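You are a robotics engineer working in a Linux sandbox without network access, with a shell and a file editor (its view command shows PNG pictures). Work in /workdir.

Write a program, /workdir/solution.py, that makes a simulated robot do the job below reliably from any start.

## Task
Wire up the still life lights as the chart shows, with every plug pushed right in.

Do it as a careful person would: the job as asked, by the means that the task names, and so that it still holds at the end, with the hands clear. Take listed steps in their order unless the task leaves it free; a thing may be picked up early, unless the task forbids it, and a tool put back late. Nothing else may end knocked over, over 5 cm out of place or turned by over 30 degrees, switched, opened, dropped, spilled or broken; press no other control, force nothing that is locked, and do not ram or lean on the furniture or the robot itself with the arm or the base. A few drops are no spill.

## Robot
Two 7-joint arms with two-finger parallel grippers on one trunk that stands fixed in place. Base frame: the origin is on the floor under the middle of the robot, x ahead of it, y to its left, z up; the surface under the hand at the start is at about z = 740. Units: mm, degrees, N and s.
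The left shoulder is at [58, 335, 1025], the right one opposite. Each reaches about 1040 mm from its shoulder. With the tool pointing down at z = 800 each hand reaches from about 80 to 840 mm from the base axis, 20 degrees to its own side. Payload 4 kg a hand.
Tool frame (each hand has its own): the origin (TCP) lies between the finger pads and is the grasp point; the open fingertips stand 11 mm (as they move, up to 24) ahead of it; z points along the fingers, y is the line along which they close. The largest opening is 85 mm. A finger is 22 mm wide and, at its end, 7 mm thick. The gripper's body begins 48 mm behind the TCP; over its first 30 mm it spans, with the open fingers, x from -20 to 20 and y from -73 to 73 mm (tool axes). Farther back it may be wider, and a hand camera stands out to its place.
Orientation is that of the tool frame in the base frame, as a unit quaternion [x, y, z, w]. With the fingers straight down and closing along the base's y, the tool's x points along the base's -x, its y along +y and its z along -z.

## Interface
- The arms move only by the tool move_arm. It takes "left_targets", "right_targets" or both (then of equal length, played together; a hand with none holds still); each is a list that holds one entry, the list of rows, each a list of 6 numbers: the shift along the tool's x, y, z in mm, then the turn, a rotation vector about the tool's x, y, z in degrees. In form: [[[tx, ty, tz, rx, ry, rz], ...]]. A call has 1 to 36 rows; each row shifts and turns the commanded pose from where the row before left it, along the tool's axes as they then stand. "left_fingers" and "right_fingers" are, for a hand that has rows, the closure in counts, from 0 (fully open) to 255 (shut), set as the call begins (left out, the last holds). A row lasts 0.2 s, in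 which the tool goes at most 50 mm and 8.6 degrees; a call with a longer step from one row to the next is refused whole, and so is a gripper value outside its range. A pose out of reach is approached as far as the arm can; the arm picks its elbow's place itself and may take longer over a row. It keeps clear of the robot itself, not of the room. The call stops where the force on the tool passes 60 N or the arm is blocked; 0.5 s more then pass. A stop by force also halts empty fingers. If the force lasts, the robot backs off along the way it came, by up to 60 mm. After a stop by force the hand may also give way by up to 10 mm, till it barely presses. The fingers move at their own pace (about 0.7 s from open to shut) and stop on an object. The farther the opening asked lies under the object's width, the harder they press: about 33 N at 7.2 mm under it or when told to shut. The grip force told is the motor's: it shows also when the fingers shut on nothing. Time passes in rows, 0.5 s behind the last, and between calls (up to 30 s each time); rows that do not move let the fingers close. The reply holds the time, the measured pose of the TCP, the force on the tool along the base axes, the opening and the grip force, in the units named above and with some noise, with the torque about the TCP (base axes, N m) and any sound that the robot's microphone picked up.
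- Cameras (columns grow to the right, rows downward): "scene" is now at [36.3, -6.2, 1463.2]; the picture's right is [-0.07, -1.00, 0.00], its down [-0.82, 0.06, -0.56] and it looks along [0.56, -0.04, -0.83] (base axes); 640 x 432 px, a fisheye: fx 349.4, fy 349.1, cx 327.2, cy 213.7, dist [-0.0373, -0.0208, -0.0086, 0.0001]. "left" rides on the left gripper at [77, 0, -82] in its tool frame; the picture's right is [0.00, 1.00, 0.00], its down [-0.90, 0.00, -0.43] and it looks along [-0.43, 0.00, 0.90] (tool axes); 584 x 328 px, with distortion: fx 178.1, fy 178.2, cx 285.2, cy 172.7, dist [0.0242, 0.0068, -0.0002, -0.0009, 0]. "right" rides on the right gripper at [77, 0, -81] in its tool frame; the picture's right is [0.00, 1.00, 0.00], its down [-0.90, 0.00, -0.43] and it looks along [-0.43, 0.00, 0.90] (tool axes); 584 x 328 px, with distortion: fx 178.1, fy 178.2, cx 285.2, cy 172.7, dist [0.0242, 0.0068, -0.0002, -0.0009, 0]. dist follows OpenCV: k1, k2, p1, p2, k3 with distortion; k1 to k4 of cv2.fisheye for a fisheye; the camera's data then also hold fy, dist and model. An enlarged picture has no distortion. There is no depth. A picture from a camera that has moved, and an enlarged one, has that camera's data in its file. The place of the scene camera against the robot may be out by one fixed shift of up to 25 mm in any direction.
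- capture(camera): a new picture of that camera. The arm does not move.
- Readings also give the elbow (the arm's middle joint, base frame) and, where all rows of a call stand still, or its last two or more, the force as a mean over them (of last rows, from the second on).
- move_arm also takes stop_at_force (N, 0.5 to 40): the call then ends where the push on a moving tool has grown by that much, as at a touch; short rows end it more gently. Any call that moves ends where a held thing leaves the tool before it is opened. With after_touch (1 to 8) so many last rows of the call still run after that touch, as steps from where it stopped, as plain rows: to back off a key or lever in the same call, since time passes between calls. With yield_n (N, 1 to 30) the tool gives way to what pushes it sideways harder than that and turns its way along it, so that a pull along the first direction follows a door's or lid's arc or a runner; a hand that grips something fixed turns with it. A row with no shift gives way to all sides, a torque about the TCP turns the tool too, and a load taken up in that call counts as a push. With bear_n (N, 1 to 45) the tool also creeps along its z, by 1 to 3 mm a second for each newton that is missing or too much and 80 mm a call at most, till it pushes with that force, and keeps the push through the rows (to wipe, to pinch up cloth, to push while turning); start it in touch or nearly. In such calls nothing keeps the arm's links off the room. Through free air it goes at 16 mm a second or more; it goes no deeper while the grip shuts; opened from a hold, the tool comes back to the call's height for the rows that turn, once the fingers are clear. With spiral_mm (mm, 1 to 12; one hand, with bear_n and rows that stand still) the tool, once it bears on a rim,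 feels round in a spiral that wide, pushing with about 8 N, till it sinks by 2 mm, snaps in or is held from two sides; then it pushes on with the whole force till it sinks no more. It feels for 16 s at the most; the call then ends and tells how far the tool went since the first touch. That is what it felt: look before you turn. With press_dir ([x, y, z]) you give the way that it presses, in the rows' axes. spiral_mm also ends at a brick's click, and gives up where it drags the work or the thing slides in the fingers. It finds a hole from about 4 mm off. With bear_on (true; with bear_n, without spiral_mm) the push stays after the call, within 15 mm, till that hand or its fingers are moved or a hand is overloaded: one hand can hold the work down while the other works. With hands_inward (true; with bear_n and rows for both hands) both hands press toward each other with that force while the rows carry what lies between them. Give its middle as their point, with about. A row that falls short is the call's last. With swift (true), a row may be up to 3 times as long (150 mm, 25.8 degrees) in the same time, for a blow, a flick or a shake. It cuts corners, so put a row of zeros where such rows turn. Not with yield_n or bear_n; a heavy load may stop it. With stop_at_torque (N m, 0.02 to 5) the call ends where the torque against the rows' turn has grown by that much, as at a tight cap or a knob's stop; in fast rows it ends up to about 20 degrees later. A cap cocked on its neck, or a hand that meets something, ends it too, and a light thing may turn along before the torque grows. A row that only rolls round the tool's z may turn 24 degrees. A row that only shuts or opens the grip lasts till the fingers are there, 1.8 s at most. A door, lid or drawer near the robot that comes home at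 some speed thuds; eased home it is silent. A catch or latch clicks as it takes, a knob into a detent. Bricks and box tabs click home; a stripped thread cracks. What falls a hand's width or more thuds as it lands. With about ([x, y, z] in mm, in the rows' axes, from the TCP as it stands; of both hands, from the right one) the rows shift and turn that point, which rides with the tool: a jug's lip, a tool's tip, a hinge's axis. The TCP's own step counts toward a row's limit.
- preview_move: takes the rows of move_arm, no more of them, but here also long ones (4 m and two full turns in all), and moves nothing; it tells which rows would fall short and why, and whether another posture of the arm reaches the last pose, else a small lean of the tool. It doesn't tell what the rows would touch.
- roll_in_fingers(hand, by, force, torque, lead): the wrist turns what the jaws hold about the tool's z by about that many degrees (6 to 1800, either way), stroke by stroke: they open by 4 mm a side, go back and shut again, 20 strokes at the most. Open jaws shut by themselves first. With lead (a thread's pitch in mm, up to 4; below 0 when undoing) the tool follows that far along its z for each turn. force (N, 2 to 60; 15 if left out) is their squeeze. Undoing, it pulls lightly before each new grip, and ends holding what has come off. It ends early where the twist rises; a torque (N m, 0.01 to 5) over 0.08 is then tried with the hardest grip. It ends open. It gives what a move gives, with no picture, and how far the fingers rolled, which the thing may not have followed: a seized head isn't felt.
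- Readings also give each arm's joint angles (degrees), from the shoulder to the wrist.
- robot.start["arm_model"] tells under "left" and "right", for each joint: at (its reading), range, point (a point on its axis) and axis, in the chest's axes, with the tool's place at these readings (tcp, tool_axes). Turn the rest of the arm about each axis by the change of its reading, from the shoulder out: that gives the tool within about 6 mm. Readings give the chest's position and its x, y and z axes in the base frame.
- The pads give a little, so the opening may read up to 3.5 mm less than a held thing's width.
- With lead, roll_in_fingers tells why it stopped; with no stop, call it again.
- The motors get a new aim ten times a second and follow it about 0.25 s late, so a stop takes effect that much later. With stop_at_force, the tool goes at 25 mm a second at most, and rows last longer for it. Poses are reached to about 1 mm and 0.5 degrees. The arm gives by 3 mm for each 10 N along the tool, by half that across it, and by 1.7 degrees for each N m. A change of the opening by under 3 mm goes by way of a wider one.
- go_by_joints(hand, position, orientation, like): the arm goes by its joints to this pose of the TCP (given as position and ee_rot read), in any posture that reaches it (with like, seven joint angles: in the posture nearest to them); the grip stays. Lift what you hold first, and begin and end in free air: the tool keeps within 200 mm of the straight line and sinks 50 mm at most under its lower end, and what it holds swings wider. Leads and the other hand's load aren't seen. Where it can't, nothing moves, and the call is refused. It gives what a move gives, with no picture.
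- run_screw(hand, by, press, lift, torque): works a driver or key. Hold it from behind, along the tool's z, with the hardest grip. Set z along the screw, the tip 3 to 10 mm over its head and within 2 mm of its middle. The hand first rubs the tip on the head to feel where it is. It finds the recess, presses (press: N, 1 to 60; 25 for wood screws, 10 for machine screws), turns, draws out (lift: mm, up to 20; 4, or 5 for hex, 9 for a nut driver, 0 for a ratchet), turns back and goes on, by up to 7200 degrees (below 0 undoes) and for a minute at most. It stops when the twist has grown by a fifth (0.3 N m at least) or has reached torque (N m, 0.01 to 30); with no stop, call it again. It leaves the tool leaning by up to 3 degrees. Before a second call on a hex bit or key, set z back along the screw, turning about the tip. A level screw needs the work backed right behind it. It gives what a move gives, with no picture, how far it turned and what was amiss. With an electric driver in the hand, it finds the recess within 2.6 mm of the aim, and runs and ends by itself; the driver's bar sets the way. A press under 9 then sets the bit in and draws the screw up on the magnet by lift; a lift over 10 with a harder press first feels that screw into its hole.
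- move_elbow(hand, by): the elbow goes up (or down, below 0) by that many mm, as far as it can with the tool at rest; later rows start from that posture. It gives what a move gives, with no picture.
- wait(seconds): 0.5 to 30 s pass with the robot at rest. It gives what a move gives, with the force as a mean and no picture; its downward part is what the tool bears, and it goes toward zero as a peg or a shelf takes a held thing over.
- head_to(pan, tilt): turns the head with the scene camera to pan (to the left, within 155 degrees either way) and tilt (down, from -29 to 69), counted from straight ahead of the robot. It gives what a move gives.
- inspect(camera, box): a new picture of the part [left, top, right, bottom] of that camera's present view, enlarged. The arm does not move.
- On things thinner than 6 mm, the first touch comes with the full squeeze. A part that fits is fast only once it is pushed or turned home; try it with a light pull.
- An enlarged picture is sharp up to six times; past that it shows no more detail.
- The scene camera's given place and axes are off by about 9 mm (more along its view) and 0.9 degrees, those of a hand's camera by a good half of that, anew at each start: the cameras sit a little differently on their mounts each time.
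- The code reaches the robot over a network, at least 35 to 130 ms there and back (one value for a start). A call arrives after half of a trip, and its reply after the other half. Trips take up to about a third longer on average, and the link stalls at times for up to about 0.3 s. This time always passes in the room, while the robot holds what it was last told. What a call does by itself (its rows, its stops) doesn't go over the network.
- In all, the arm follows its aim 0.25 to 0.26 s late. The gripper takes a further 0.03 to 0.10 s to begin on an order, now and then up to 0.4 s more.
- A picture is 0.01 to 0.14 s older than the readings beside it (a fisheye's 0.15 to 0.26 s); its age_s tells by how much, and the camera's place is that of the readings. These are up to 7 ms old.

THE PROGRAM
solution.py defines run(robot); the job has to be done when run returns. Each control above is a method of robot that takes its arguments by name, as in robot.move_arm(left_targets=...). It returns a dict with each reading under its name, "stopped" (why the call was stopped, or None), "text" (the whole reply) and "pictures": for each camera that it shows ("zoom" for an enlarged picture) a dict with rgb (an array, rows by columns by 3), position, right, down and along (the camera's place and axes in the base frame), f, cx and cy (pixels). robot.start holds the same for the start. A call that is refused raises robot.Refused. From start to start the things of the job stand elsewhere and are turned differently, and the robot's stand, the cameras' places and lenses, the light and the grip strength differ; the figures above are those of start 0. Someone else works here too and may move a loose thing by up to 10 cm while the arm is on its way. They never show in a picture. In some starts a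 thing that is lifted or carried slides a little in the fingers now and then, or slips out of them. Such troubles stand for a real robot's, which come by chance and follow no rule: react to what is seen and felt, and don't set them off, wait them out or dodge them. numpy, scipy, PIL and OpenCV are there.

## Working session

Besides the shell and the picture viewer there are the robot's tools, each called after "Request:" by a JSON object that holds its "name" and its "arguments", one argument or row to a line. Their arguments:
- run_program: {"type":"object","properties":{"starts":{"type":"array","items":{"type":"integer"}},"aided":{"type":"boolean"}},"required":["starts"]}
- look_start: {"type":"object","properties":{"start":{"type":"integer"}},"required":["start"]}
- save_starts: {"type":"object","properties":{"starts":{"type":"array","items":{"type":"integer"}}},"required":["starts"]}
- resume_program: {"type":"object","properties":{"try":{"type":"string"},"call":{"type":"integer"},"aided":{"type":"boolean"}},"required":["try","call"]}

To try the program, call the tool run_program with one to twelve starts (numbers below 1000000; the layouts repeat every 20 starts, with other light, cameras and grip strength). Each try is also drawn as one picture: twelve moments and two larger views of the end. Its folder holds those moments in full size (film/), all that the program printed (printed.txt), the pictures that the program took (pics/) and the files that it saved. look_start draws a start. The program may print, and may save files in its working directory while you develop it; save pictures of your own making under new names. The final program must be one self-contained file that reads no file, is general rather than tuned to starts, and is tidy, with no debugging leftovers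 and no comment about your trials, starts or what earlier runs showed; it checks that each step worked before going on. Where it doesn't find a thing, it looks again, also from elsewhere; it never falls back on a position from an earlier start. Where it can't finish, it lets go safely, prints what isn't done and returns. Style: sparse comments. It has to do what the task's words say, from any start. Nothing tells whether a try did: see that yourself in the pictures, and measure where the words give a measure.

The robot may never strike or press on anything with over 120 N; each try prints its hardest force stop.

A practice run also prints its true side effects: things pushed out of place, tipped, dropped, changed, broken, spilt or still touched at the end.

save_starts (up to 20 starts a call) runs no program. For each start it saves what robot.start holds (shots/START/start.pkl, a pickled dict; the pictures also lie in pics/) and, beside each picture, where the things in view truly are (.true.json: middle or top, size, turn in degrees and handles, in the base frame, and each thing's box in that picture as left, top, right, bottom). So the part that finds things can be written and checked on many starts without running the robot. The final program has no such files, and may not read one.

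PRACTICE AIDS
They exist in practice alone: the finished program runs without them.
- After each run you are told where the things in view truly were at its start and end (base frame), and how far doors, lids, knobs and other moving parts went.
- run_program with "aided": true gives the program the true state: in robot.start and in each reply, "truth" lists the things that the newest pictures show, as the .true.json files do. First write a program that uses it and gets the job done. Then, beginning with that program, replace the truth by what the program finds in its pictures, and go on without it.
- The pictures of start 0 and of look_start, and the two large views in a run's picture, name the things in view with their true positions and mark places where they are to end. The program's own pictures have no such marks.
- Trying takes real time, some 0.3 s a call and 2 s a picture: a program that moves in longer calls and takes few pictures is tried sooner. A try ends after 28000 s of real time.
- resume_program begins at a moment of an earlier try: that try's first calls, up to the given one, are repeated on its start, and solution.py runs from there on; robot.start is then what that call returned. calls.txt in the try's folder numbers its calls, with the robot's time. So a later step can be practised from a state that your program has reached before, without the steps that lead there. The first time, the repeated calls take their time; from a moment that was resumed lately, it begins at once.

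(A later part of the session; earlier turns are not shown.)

View /workdir/runs/013_start54/film.png

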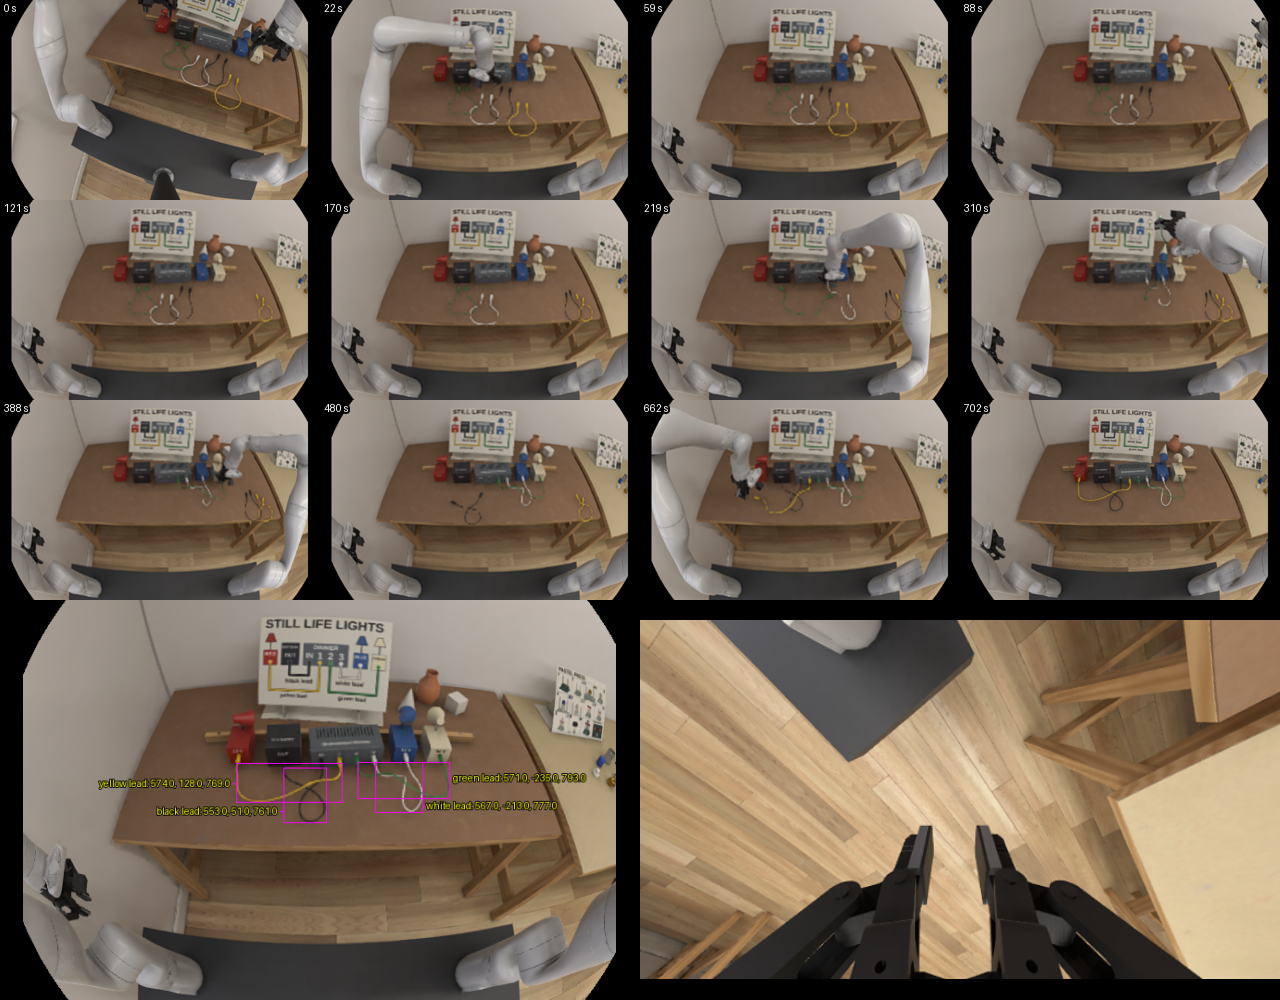

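```bash
cd /workdir && wc -l parts/*.py && cat parts/a_vision.py
```

```text
  344 parts/a_vision.py
  232 parts/b_hand.py
  483 parts/c_job.py
   42 parts/x_lift.py
   36 parts/z_dev.py
 1137 total
"""Wires up the still life lights, one plug at a time, guided by the scene and hand cameras."""
from collections import Counter
from dataclasses import dataclass, field, replace

import cv2
import numpy as np
from scipy import ndimage
from scipy.optimize import least_squares
from scipy.spatial.transform import Rotation

TABLE_Z = 740.0
SOCKET_Z = TABLE_Z + 40
PLUG_RADIUS, PLUG_HALF, PIN = 6.5, 13.0, 10.0
PLUG_Z = TABLE_Z + PLUG_RADIUS
FOOT_INSET = 3.5
UP = np.array([0.0, 0.0, 1.0])
CONTRAST = {"black": (-1, 0, 0), "white": (0, 0, 1), "yellow": (0, 1, -0.6), "green": (-0.8, 1, 0)}
COLOURS = tuple(CONTRAST)


def ahead(yaw, pitch=0.0):
    a, b = np.radians([yaw, pitch])
    return np.array([np.cos(a) * np.cos(b), np.sin(a) * np.cos(b), np.sin(b)])


def wrap(angle):
    return (angle + 180) % 360 - 180


def at_height(point, z):
    return np.array([point[0], point[1], z], float)


def gap(a, b):
    return float(np.hypot(a[0] - b[0], a[1] - b[1]))


def ramp(x, zero, one):
    return np.clip((x - zero) / (one - zero), 0, 1)


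@dataclass(eq=False)
class Device:
    """A box with sockets; face is the middle of its front at socket height, yaw points into it."""
    name: str
    colour: str
    width: float
    depth: float
    height: float
    sockets: dict
    face: np.ndarray = None
    yaw: float = 0.0

    def socket(self, name):
        return self.face + self.sockets[name] * ahead(self.yaw + 90)

    def pin(self, name, place, yaw):
        """Sets the device so that this socket is at that place."""
        self.face, self.yaw = place - self.sockets[name] * ahead(yaw + 90), yaw


@dataclass(eq=False)
class Plug:
    """centre is the middle of the plug's body; yaw and pitch give the way its pin points."""
    colour: str
    centre: np.ndarray
    yaw: float
    pitch: float = 0.0
    score: float = 0.0

    @property
    def axis(self):
        return ahead(self.yaw, self.pitch)


# ---------------------------------------------------------------- pictures

def table_tone(rgb):
    """Log colour of the table: the commonest warm tone in the picture."""
    tones = np.log(rgb.reshape(-1, 3)[::7] + 6.0)
    chroma = tones[:, [0, 2]] - tones[:, [1]]
    keep = (chroma[:, 0] > 0.08) & (chroma[:, 1] < -0.08) & (tones[:, 1] > 3.7)
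    for reach in (0.15, 0.07, 0.04):
        if not keep.any():
            return np.median(tones, 0)
        keep &= np.linalg.norm(chroma - np.median(chroma[keep], 0), axis=1) < reach
    return np.median(tones[keep] if keep.any() else tones, 0)


def shade(rgb, tone, colour):
    """How surely each pixel has that colour (0 to 1), judged against the table's tone."""
    rel = np.log(rgb + 6.0) - tone.astype(np.float32)
    red, blue, light = rel[..., 0] - rel[..., 1], rel[..., 2] - rel[..., 1], rel.mean(-1)
    cool = blue - red
    neutral = ramp(cool, 0.08, 0.24) * ramp(cool, 0.85, 0.7) * ramp(red, -0.45, -0.35)
    masks = {
        "table": lambda: ramp(np.hypot(red, blue), 0.17, 0.08),
        "green": lambda: ramp(red, -0.2, -0.55) * ramp(blue, 0.15, 0.0),
        "yellow": lambda: ramp(blue, -0.25, -0.6) * ramp(red, 0.16, 0.06) * ramp(red, -0.45, -0.3),
        "white": lambda: neutral * ramp(light, -0.05, 0.25),
        "black": lambda: neutral * ramp(light, -0.15, -0.4),
        "grey": lambda: neutral * ramp(light, 0.35, 0.15),
        "red": lambda: ramp(red, 0.2, 0.5),
        "blue": lambda: ramp(cool, 0.55, 0.9) * ramp(blue, 0.2, 0.35),
        "cream": lambda: ramp(cool, 0.06, 0.16) * ramp(cool, 0.38, 0.3) * ramp(light, -0.3, 0.0),
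    }
    return masks[colour]() * (rgb.max(-1) > 0)


class View:
    """A picture and its camera; fix is the mount's error (shift in mm, turn in degrees)."""

    def __init__(self, picture, fix=np.zeros(6), tone=None):
        self.picture = picture
        axes = Rotation.from_matrix(np.array([picture[k] for k in ("right", "down", "along")]).T)
        self.origin = np.asarray(picture["position"]) + axes.apply(np.array(fix[:3]))
        self.axes = (axes * Rotation.from_rotvec(fix[3:], degrees=True)).as_matrix()
        self.f, self.middle = picture["f"], np.array([picture["cx"], picture["cy"]])
        self.tone = tone
        self.rgb = picture["rgb"].astype(np.float32) + 0.5
        self.masked = self.rgb.copy()

    def blank(self, points):
        """Marks the convex hull of these points as unseen."""
        hull = cv2.convexHull(np.clip(self.pixel(points), -9000, 9000).astype(np.int32))
        cv2.fillConvexPoly(self.masked, hull, (np.nan,) * 3)

    def pixel(self, points):
        v = (np.asarray(points) - self.origin) @ self.axes
        xy = v[..., :2] / np.maximum(v[..., 2:], 1e-3)
        if self.picture.get("model") == "fisheye":
            r = np.linalg.norm(xy, axis=-1, keepdims=True) + 1e-9
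            t = np.arctan(r)
            xy = xy / r * t * np.polyval([*self.picture["dist"][::-1], 1], t * t)
        return self.middle + self.f * xy

    def hit(self, pixel, z):
        ray = self.axes @ np.append((pixel - self.middle) / self.f, 1)
        return self.origin + ray * (z - self.origin[2]) / ray[2]

    def colours_at(self, pixels, masked=False):
        u, v = np.moveaxis(np.clip(pixels, -50, 5000).astype(np.float32), -1, 0)
        image = self.masked if masked else self.rgb
        return np.nan_to_num(cv2.remap(image, u, v, cv2.INTER_LINEAR, borderValue=(np.nan,) * 3))

    def sample(self, points, masked=True):
        return self.colours_at(self.pixel(points), masked)

    def px_per_mm(self, point):
        return self.f / ((point - self.origin) @ self.axes[:, 2])


class Plan:
    """Views redrawn as seen from straight above at height z; rows run along x, columns along y."""

    def __init__(self, views, low, high, z, step):
        self.low, self.step, self.tone = at_height(low, z), step, views[0].tone
        xs, ys = (np.arange(low[i], high[i], step) for i in (0, 1))
        self.points = np.stack(np.broadcast_arrays(xs[:, None], ys[None], z), -1)
        self.rgb = views[0].sample(self.points)
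        for view in views[1:]:
            self.rgb = np.where(self.rgb.max(-1, keepdims=True) > 0, self.rgb, view.sample(self.points))
        self.masks = {}

    def mask(self, colour):
        if colour not in self.masks:
            mask = shade(self.rgb, self.tone, colour).astype(np.float32)
            if colour == "black":  # fills the highlight along a plug
                mask = ndimage.grey_closing(mask, size=2 * int(2.3 / self.step) + 1)
            self.masks[colour] = mask
        return self.masks[colour]

    def value(self, image, points):
        index = (np.asarray(points)[..., :2] - self.low[:2]) / self.step
        return ndimage.map_coordinates(image, np.moveaxis(index, -1, 0), order=1)

    def match(self, image, patches, yaws, allowed):
        """Best (score, point, yaw) of a pattern of weighted patches (back, front, right, left, weight)."""
        if not allowed.any():
            return -1.0, None, 0.0
        n = int(max(np.hypot(max(map(abs, p[:2])), max(map(abs, p[2:4]))) for p in patches) / self.step) + 1
        rows, columns = np.nonzero(allowed)
        crop = np.s_[max(rows.min() - n, 0):rows.max() + n + 1, max(columns.min() - n, 0):columns.max() + n + 1]
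        x, y = np.mgrid[-n:n + 1, -n:n + 1] * self.step
        best = -1.0, None, 0.0
        for yaw in yaws:
            c, s = ahead(yaw)[:2]
            u, w = x * c + y * s, y * c - x * s
            kernel = np.zeros(u.shape, np.float32)
            for back, front, right, left, weight in patches:
                depth = np.minimum(np.minimum(u - back, front - u), np.minimum(w - right, left - w))
                inside = np.clip(depth / self.step + 0.5, 0, 1)
                kernel += weight * inside / inside.sum()
            score = cv2.filter2D(image[crop], -1, kernel, borderType=cv2.BORDER_CONSTANT)
            score[~allowed[crop]] = -1
            peak = np.unravel_index(score.argmax(), score.shape)
            if score[peak] > best[0]:
                best = float(score[peak]), self.points[crop][peak], float(yaw)
        return best

    def within(self, point, reach):
        return np.linalg.norm(self.points[..., :2] - point[:2], axis=-1) <= reach


def mirrored(back, front, inner, outer, weight):
    return [(back, front, inner, outer, weight / 2), (back, front, -outer, -inner, weight / 2)]


def match_device(plan, device, yaws, allowed, rim):
    """Finds the foot of a device's front in a plan of the table top; rim is the width of the edge bands."""
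    half = device.width / 2
    patches = [(0, rim, -half, half, 0.2), (-rim, 0, -half, half, -0.2),
               (rim, 25, -half + 12, half - 12, 0.15),
               *mirrored(1, 6, half - 9, half - 1, 0.15), *mirrored(1, 6, half + 2, half + 10, -0.3)]
    return plan.match(plan.mask(device.colour) - plan.mask("table"), patches, yaws, allowed)


def find_ring(view, near, yaw, sideways, upward):
    """Pixel of the socket's ring on an upright face, or None."""
    step = 0.2
    up, side = (np.arange(-r - 5.6, r + 5.7, step) for r in (upward, sideways))
    points = near + up[:, None, None] * UP + side[None, :, None] * ahead(yaw + 90)
    grey = np.sqrt(view.sample(points, masked=False).mean(-1)).astype(np.float32)
    r = np.hypot(*np.mgrid[-27:28, -27:28]) * step
    blur = np.hypot(0.15, 0.75 / view.px_per_mm(near)) / step
    disc, ring = (ndimage.gaussian_filter(m.astype(np.float32), blur) for m in (r < 3.2, (r >= 3.2) & (r < 3.75)))
    score = np.max([cv2.matchTemplate(grey, k * ring - disc, cv2.TM_CCOEFF_NORMED) for k in (-0.5, 1, 3, 10)], 0)
    i, j = np.unravel_index(score.argmax(), score.shape)
    return view.pixel(points[i + 27, j + 27]) if score[i, j] > 0.7 else None


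def find_plugs(plan, colour, allowed, slack):
    """Plugs of a colour in a plan, best first; slack allows for the outline's growth in a slanted view."""
    mask = plan.mask(colour)
    patches = [*mirrored(-12, 12, 3.5, 6, 1.0), *mirrored(-12, 12, 7.5 + slack, 10.5 + slack, -0.7),
               *mirrored(14 + slack, 18 + slack, 3.5, 7, -0.3), (25, 33, -4, 4, -0.25),
               (-30, -14, -2, 2, 0.3), *mirrored(-22 - slack, -15 - slack, 5, 8, -0.2)]
    thick = ndimage.gaussian_filter(mask, 3 / plan.step) > 0.65
    labels, count = ndimage.label(thick & allowed)
    plugs = []
    for label in range(1, count + 1):
        blob = labels == label
        if not 20 < blob.sum() * plan.step ** 2 < 2500:
            continue
        blob = ndimage.binary_dilation(blob, iterations=int(3 / plan.step))
        for _ in range(2):
            score, point, yaw = plan.match(mask, patches, range(-180, 180, 10), blob)
            if score < 0.7:
                break
            score, point, yaw = plan.match(mask, patches, yaw + np.arange(-6, 7, 2), plan.within(point, 3))
            if all(gap(point, p.centre) > 12 for p in plugs):
                plugs.append(Plug(colour, point, wrap(yaw), score=score))
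            offset = plan.points - point
            blob &= (np.abs(offset @ ahead(yaw)) > 24) | (np.abs(offset @ ahead(yaw + 90)) > 11)
    return sorted(plugs, key=lambda p: -p.score)


def body_outline(view, pose):
    """Corners and outward normals of the outline of a plug's body at pose (x, y, z, yaw, pitch)."""
    axis, side = ahead(pose[3], pose[4]), ahead(pose[3] + 90)
    turn = np.linspace(0, 2 * np.pi, 24, endpoint=False)[:, None]
    rim = PLUG_RADIUS * (np.cos(turn) * side + np.sin(turn) * np.cross(axis, side))
    pixels = view.pixel(pose[:3] + np.vstack([rim + PLUG_HALF * axis, rim - PLUG_HALF * axis]))
    corners = pixels[cv2.convexHull(pixels.astype(np.float32), returnPoints=False)[:, 0]]
    edges = np.roll(corners, -1, 0) - corners
    normals = edges[:, ::-1] * [1, -1] / np.linalg.norm(edges, axis=1, keepdims=True)
    return corners, normals


def outline_edges(view, colour, pose, reach):
    """Pixels where the plug's colour ends, sought across the expected outline."""
    corners, normals = body_outline(view, pose)
    lengths = np.linalg.norm(np.roll(corners, -1, 0) - corners, axis=1)
    ends = np.cumsum(lengths)
    along = np.linspace(0, ends[-1], 90, endpoint=False)
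    k = np.searchsorted(ends, along, side="right")
    starts = corners[k] + normals[k, ::-1] * [-1, 1] * (along - ends[k] + lengths[k])[:, None]
    scale = view.px_per_mm(pose[:3])
    offsets = np.arange(-reach - 1, reach + 1.01, 0.1) * scale
    rgb = view.colours_at(starts[:, None] + offsets[None, :, None] * normals[k][:, None])
    own = shade(rgb, view.tone, colour)
    tint = rgb / np.exp(view.tone) @ CONTRAST[colour]
    fall = -ndimage.gaussian_filter1d(tint, 3, axis=1, order=1)[:, 10:-10]
    fall *= (own[:, :-20] - own[:, 20:]) > 0.4
    side = ahead(pose[3] + 90)
    slant = side @ (view.origin - pose[:3]) / (view.origin[2] - pose[2])
    if colour == "black" and abs(slant) > 0.08:  # the near flank merges with its shadow
        near = view.pixel(pose[:3] + np.sign(slant) * side) - view.pixel(pose[:3])
        fall[normals[k] @ near > 0.5 * np.linalg.norm(near)] = 0
    best = fall.argmax(1)
    return (starts + offsets[best + 10, None] * normals[k])[fall.max(1) > 0]


def fit_plug(views, plug, give):
    """Fits the body's outline in all views; give is how freely height and pitch may change. Returns plug, misfit."""
    start = np.array([*plug.centre, plug.yaw, plug.pitch, 0])
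    pose, freedom = start.copy(), np.array([20, 20, give, 40, 3 * give, 1])
    for reach in (3.5, 2.5, 1.5):
        edges = [outline_edges(view, plug.colour, pose, reach) for view in views]
        if min(map(len, edges)) < 20:
            return plug, np.inf

        def misfit(p):
            out = [(p - start) / freedom]
            for view, points in zip(views, edges):
                corners, normals = body_outline(view, p)
                out.append((points @ normals.T - (corners * normals).sum(1)).max(1) / view.px_per_mm(p[:3]) - p[5])
            return np.concatenate(out)

        fit = least_squares(misfit, pose, loss="soft_l1", f_scale=0.25, x_scale=[1, 1, 1, 4, 4, 1], max_nfev=25)
        pose = fit.x
    return Plug(plug.colour, pose[:3], wrap(pose[3]), pose[4], plug.score), float(np.median(np.abs(fit.fun[6:])))


def sight_front(view, device, reach):
    """The device as its outline shows it in a hand view, near its last place; or None."""
    span = device.width / 2 + reach + 15
    plan = Plan([view], device.face[:2] - [reach + 60, span], device.face[:2] + [reach + 60, span], TABLE_Z, 1.0)
    foot = device.face + FOOT_INSET * ahead(device.yaw)
    score, point, yaw = match_device(plan, device, device.yaw + np.arange(-18, 19, 3), plan.within(foot, reach), 4)
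    if score < 0.45:
        return None
    _, point, yaw = match_device(plan, device, yaw + np.arange(-2.5, 2.6, 0.5), plan.within(point, min(reach, 4)), 2)
    return replace(device, face=at_height(point, SOCKET_Z) - FOOT_INSET * ahead(yaw), yaw=yaw)


def find_rings(view, device, names, sideways, upward):
    rings = {name: find_ring(view, device.socket(name), device.yaw, sideways, upward) for name in names}
    return {name: pixel for name, pixel in rings.items() if pixel is not None}


def fit_mount(sightings, device):
    """The hand camera's mounting error and the device's place that explain all ring sightings best."""
    def misfit(x):
        out = [x[:6] / [30, 30, 30, 4, 4, 4]]
        for picture, rings in sightings:
            view = View(picture, x[:6])
            for name, pixel in rings.items():
                socket = at_height(x[6:8], SOCKET_Z) + device.sockets[name] * ahead(x[8] + 90)
                out.append(view.pixel(socket) - pixel)
        return np.concatenate(out)

    fit = least_squares(misfit, [0] * 6 + [*device.face[:2], device.yaw], loss="soft_l1", f_scale=0.5)
    return fit.x[:6], at_height(fit.x[6:8], SOCKET_Z), fit.x[8], float(np.percentile(np.abs(fit.fun[6:]), 85))
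```

```bash
cd /workdir && cat parts/b_hand.py
```

```text
# ---------------------------------------------------------------- arms

TILT = 10.0
CARRY_Z = TABLE_Z + 135
HANG_Z = TABLE_Z + 550
FINGER_REACH = 24.0
GRIP_DEPTH = 20.5
GRIP_BEHIND = 4.0
AJAR, WIDE, SHUT = 180, 150, 255
SWING_ROWS = 7  # one swing of a hanging lead
STILL = [0.0] * 6


class Trouble(Exception):
    """A step did not go as meant; the job looks again and goes on."""


@dataclass(eq=False)
class Pose:
    """A tool pose: fingers down, leaning forward by tilt, with the camera on the side away from yaw."""
    point: np.ndarray
    yaw: float = 0.0
    tilt: float = TILT

    @property
    def axes(self):
        return Rotation.from_euler("yz", [180 - self.tilt, self.yaw], degrees=True).as_matrix()

    def shifted(self, by):
        return replace(self, point=self.point + by)

    def at(self, z):
        return replace(self, point=at_height(self.point, z))

    def place(self, local):
        return self.point + np.asarray(local) @ self.axes.T


def pose_with(local, point, yaw, tilt=TILT):
    """The pose that brings a point of the tool frame to a point in the room."""
    pose = Pose(np.zeros(3), yaw, tilt)
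    return pose.shifted(point - pose.place(local))


def gripper_shell():
    slices = [(24, -11, 11, 22), (12, -11, 11, 25), (0, -11, 11, 29), (-15, -20, 20, 40), (-30, -20, 20, 58),
              (-48, -22, 22, 64), (-62, -30, 30, 64), (-78, -42, 42, 64), (-70, 40, 100, 46), (-110, -45, 100, 46)]
    return np.array([(x, y, z) for z, low, high, half in slices
                     for x in np.linspace(low, high, 5) for y in np.linspace(-half, half, 11)])


SHELL = gripper_shell()
RESTS = {"left": Pose(np.array([145.0, 498, 960]), 100, 0), "right": Pose(np.array([60.0, -560, 1000]), -125, 0)}


class Hand:
    def __init__(self, robot, name, readings):
        self.robot, self.name, self.readings = robot, name, readings
        self.side = 1 if name == "left" else -1
        self.shoulder = np.array([58.0, 335 * self.side, 1025])
        self.rest, self.ready = RESTS[name], Pose(np.array([340.0, 390 * self.side, 1010]), 45 * self.side, 0)
        self.fix, self.tone, self.calibrated = np.zeros(6), None, False
        self.lens = robot.capture(camera=name)["pictures"][name]
        view = View(self.lens)
        self.mount = self.axes.T @ (view.origin - self.point), self.axes.T @ view.axes

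    def read(self, what):
        return np.array(self.readings[f"{self.name}_{what}"], float)

    @property
    def point(self):
        return self.read("position")

    @property
    def axes(self):
        return Rotation.from_quat(self.read("ee_rot")).as_matrix()

    @property
    def opening(self):
        return float(self.read("gripper_width"))

    @property
    def pose(self):
        axes = self.axes
        yaw = np.degrees(np.arctan2(-axes[0, 1], axes[1, 1]))
        return Pose(self.point, yaw, np.degrees(np.arctan2(axes[:, 2] @ ahead(yaw), -axes[2, 2])))

    @property
    def resting(self):
        return np.linalg.norm(self.point - self.rest.point) < 30

    def bearing(self, point):
        return np.degrees(np.arctan2(point[1] - self.shoulder[1], point[0] - self.shoulder[0]))

    def twist(self, pose):
        """How far the wrist is turned from its stop; below zero the elbow has to swing out."""
        return (self.side * (pose.yaw - self.bearing(pose.point)) + 60) % 360 - 60

    def allows(self, pose):
        return -35 <= self.twist(pose) <= 285

    def rows(self, poses, step, turn=6.5, blend=1):
        """Rows through the poses in straight lines; blend spreads each change of speed over that many rows."""
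        marks = [np.array([*p.point, self.bearing(p.point) + self.side * self.twist(p), p.tilt])
                 for p in (self.pose, *poses)]
        path = [marks[0]] * (blend - 1)
        for a, b in zip(marks, marks[1:]):
            count = int(max(np.linalg.norm(b[:3] - a[:3]) / step, np.linalg.norm(b[3:] - a[3:]) / turn)) + 1
            path += list(np.linspace(a, b, count + 1)[1:])
        path += [marks[-1]] * (blend - 1)
        point, axes, rows = self.point, self.axes, []
        for mark in np.lib.stride_tricks.sliding_window_view(np.array(path), blend, axis=0).mean(-1):
            pose = Pose(mark[:3], *mark[3:])
            roll = Rotation.from_matrix(axes.T @ pose.axes).as_rotvec(degrees=True)
            rows.append([float(v) for v in (*axes.T @ (pose.point - point), *roll)])
            point, axes = pose.point, pose.axes
        return rows

    def route(self, poses):
        return [self.ready, *poses] if self.resting else list(poses)

    def reaches(self, *poses):
        if not all(map(self.allows, poses)):
            return False
        try:
            reply = self.robot.preview_move(**{f"{self.name}_targets": [self.rows(self.route(poses), 400, 90)]})
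        except self.robot.Refused:
            return False
        return "short" not in reply["text"]

    def send(self, rows, fingers=None, **options):
        if fingers is not None:
            options[f"{self.name}_fingers"] = fingers
        try:
            reply = self.robot.move_arm(**{f"{self.name}_targets": [rows]}, **options)
        except self.robot.Refused as refusal:
            raise Trouble(f"the {self.name} hand refused a move: {refusal}")
        self.readings.update(reply)
        return reply

    def attempt(self, *poses, step=44, blend=1, pause=2, **options):
        """Moves through the poses and returns the last reply, stopped or not."""
        rows = self.rows(self.route(poses), step, blend=blend) + [STILL] * pause
        for i in range(0, len(rows), 36):
            reply = self.send(rows[i:i + 36], **options)
            if reply["stopped"] or "out of reach" in reply["text"]:
                break
        return reply

    def move(self, *poses, **options):
        reply = self.attempt(*poses, **options)
        if reply["stopped"]:
            raise Trouble(f"the {self.name} hand was stopped on its way")
        if np.linalg.norm(self.point - poses[-1].point) > 25:
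            raise Trouble(f"the {self.name} hand fell short of its goal")

    def settle(self, pose, tolerance):
        for _ in range(4):
            if np.linalg.norm(self.point - pose.point) < tolerance:
                return
            self.move(pose, pause=3)

    def grip(self, counts):
        self.send([STILL], fingers=counts)

    def fold(self):
        """Goes to rest by the joints, with the elbow up and the wrist unwound."""
        like = [-self.side * self.bearing(self.rest.point), -5, 0, 128, 0, 57, 180 - self.twist(self.rest)]
        try:
            self.readings.update(self.robot.go_by_joints(
                hand=self.name, position=self.rest.point.tolist(), like=[float(a) for a in like],
                orientation=Rotation.from_matrix(self.rest.axes).as_quat().tolist()))
        except self.robot.Refused:
            self.attempt(self.ready, self.rest)

    def park(self):
        if not self.resting:
            rise = [self.pose.at(CARRY_Z + 40)] if self.point[2] < CARRY_Z + 30 else []
            self.attempt(*rise, self.ready, pause=0)
            self.fold()

    def look(self, point, span):
        """An enlarged view that is about span mm wide at that point."""
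        shift, turn = self.mount
        v = (point - self.point - self.axes @ shift) @ self.axes @ turn
        size = np.array(self.lens["rgb"].shape[1::-1])
        half = size / 2 * np.clip(span * self.lens["f"] / v[2] / size[0], 1 / 6, 1)
        middle = np.clip([self.lens["cx"], self.lens["cy"]] + self.lens["f"] * v[:2] / v[2], half, size - half)
        box = [int(round(c)) for c in (*middle - half, *middle + half)]
        picture = self.robot.inspect(camera=self.name, box=box)["pictures"]["zoom"]
        if self.tone is None:
            self.tone = table_tone(picture["rgb"])
        view = View(picture, self.fix, self.tone)
        inner = self.opening / 2 - 2
        for side in (1, -1):
            view.blank(self.pose.place([(x, side * (inner + y), z) for x in (-13, 13)
                                        for y, z in ((0, 26), (18, 26), (0, -35), (45, -35))]))
        return view


@dataclass(eq=False)
class Hold:
    """A plug in a hand: its middle in the tool frame, and the tool's tilt that holds it level."""
    hand: Hand
    colour: str
    centre: np.ndarray = field(default_factory=lambda: np.array([-GRIP_BEHIND, 0, GRIP_DEPTH]))
    tilt: float = TILT
    exact: bool = True

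    def pose(self, centre, yaw):
        return pose_with(self.centre, centre, yaw, self.tilt)

    def before(self, device, socket, distance):
        """The pose with the pin's tip that far in front of a socket."""
        return self.pose(device.socket(socket) - (distance + PIN + PLUG_HALF) * ahead(device.yaw), device.yaw)

    def lookout(self, device, socket):
        aside = 22 * (np.sign(device.sockets[socket]) or self.hand.side)
        return self.before(device, socket, 18).shifted(aside * ahead(device.yaw + 90)).at(CARRY_Z + 10)

    def hanging(self, over, z=HANG_Z, back=0, tilt=70):
        """The pose in which the lead hangs over a point, or is drawn back from it toward the shoulder."""
        yaw = self.hand.bearing(over)
        centre = at_height(over, z) + (32 - back) * ahead(yaw)
        return pose_with(self.centre, centre, yaw + 8 * self.hand.side, tilt)

    def laying(self, landing):
        """The poses that set the hanging plug down at a point and lay it flat."""
        return [self.hanging(landing, HANG_Z - 55, -25), self.hanging(landing, HANG_Z - 95, 10),
                self.hanging(landing, HANG_Z - 240, 120, 45), self.hanging(landing, HANG_Z - 300, 140, 32)]
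```

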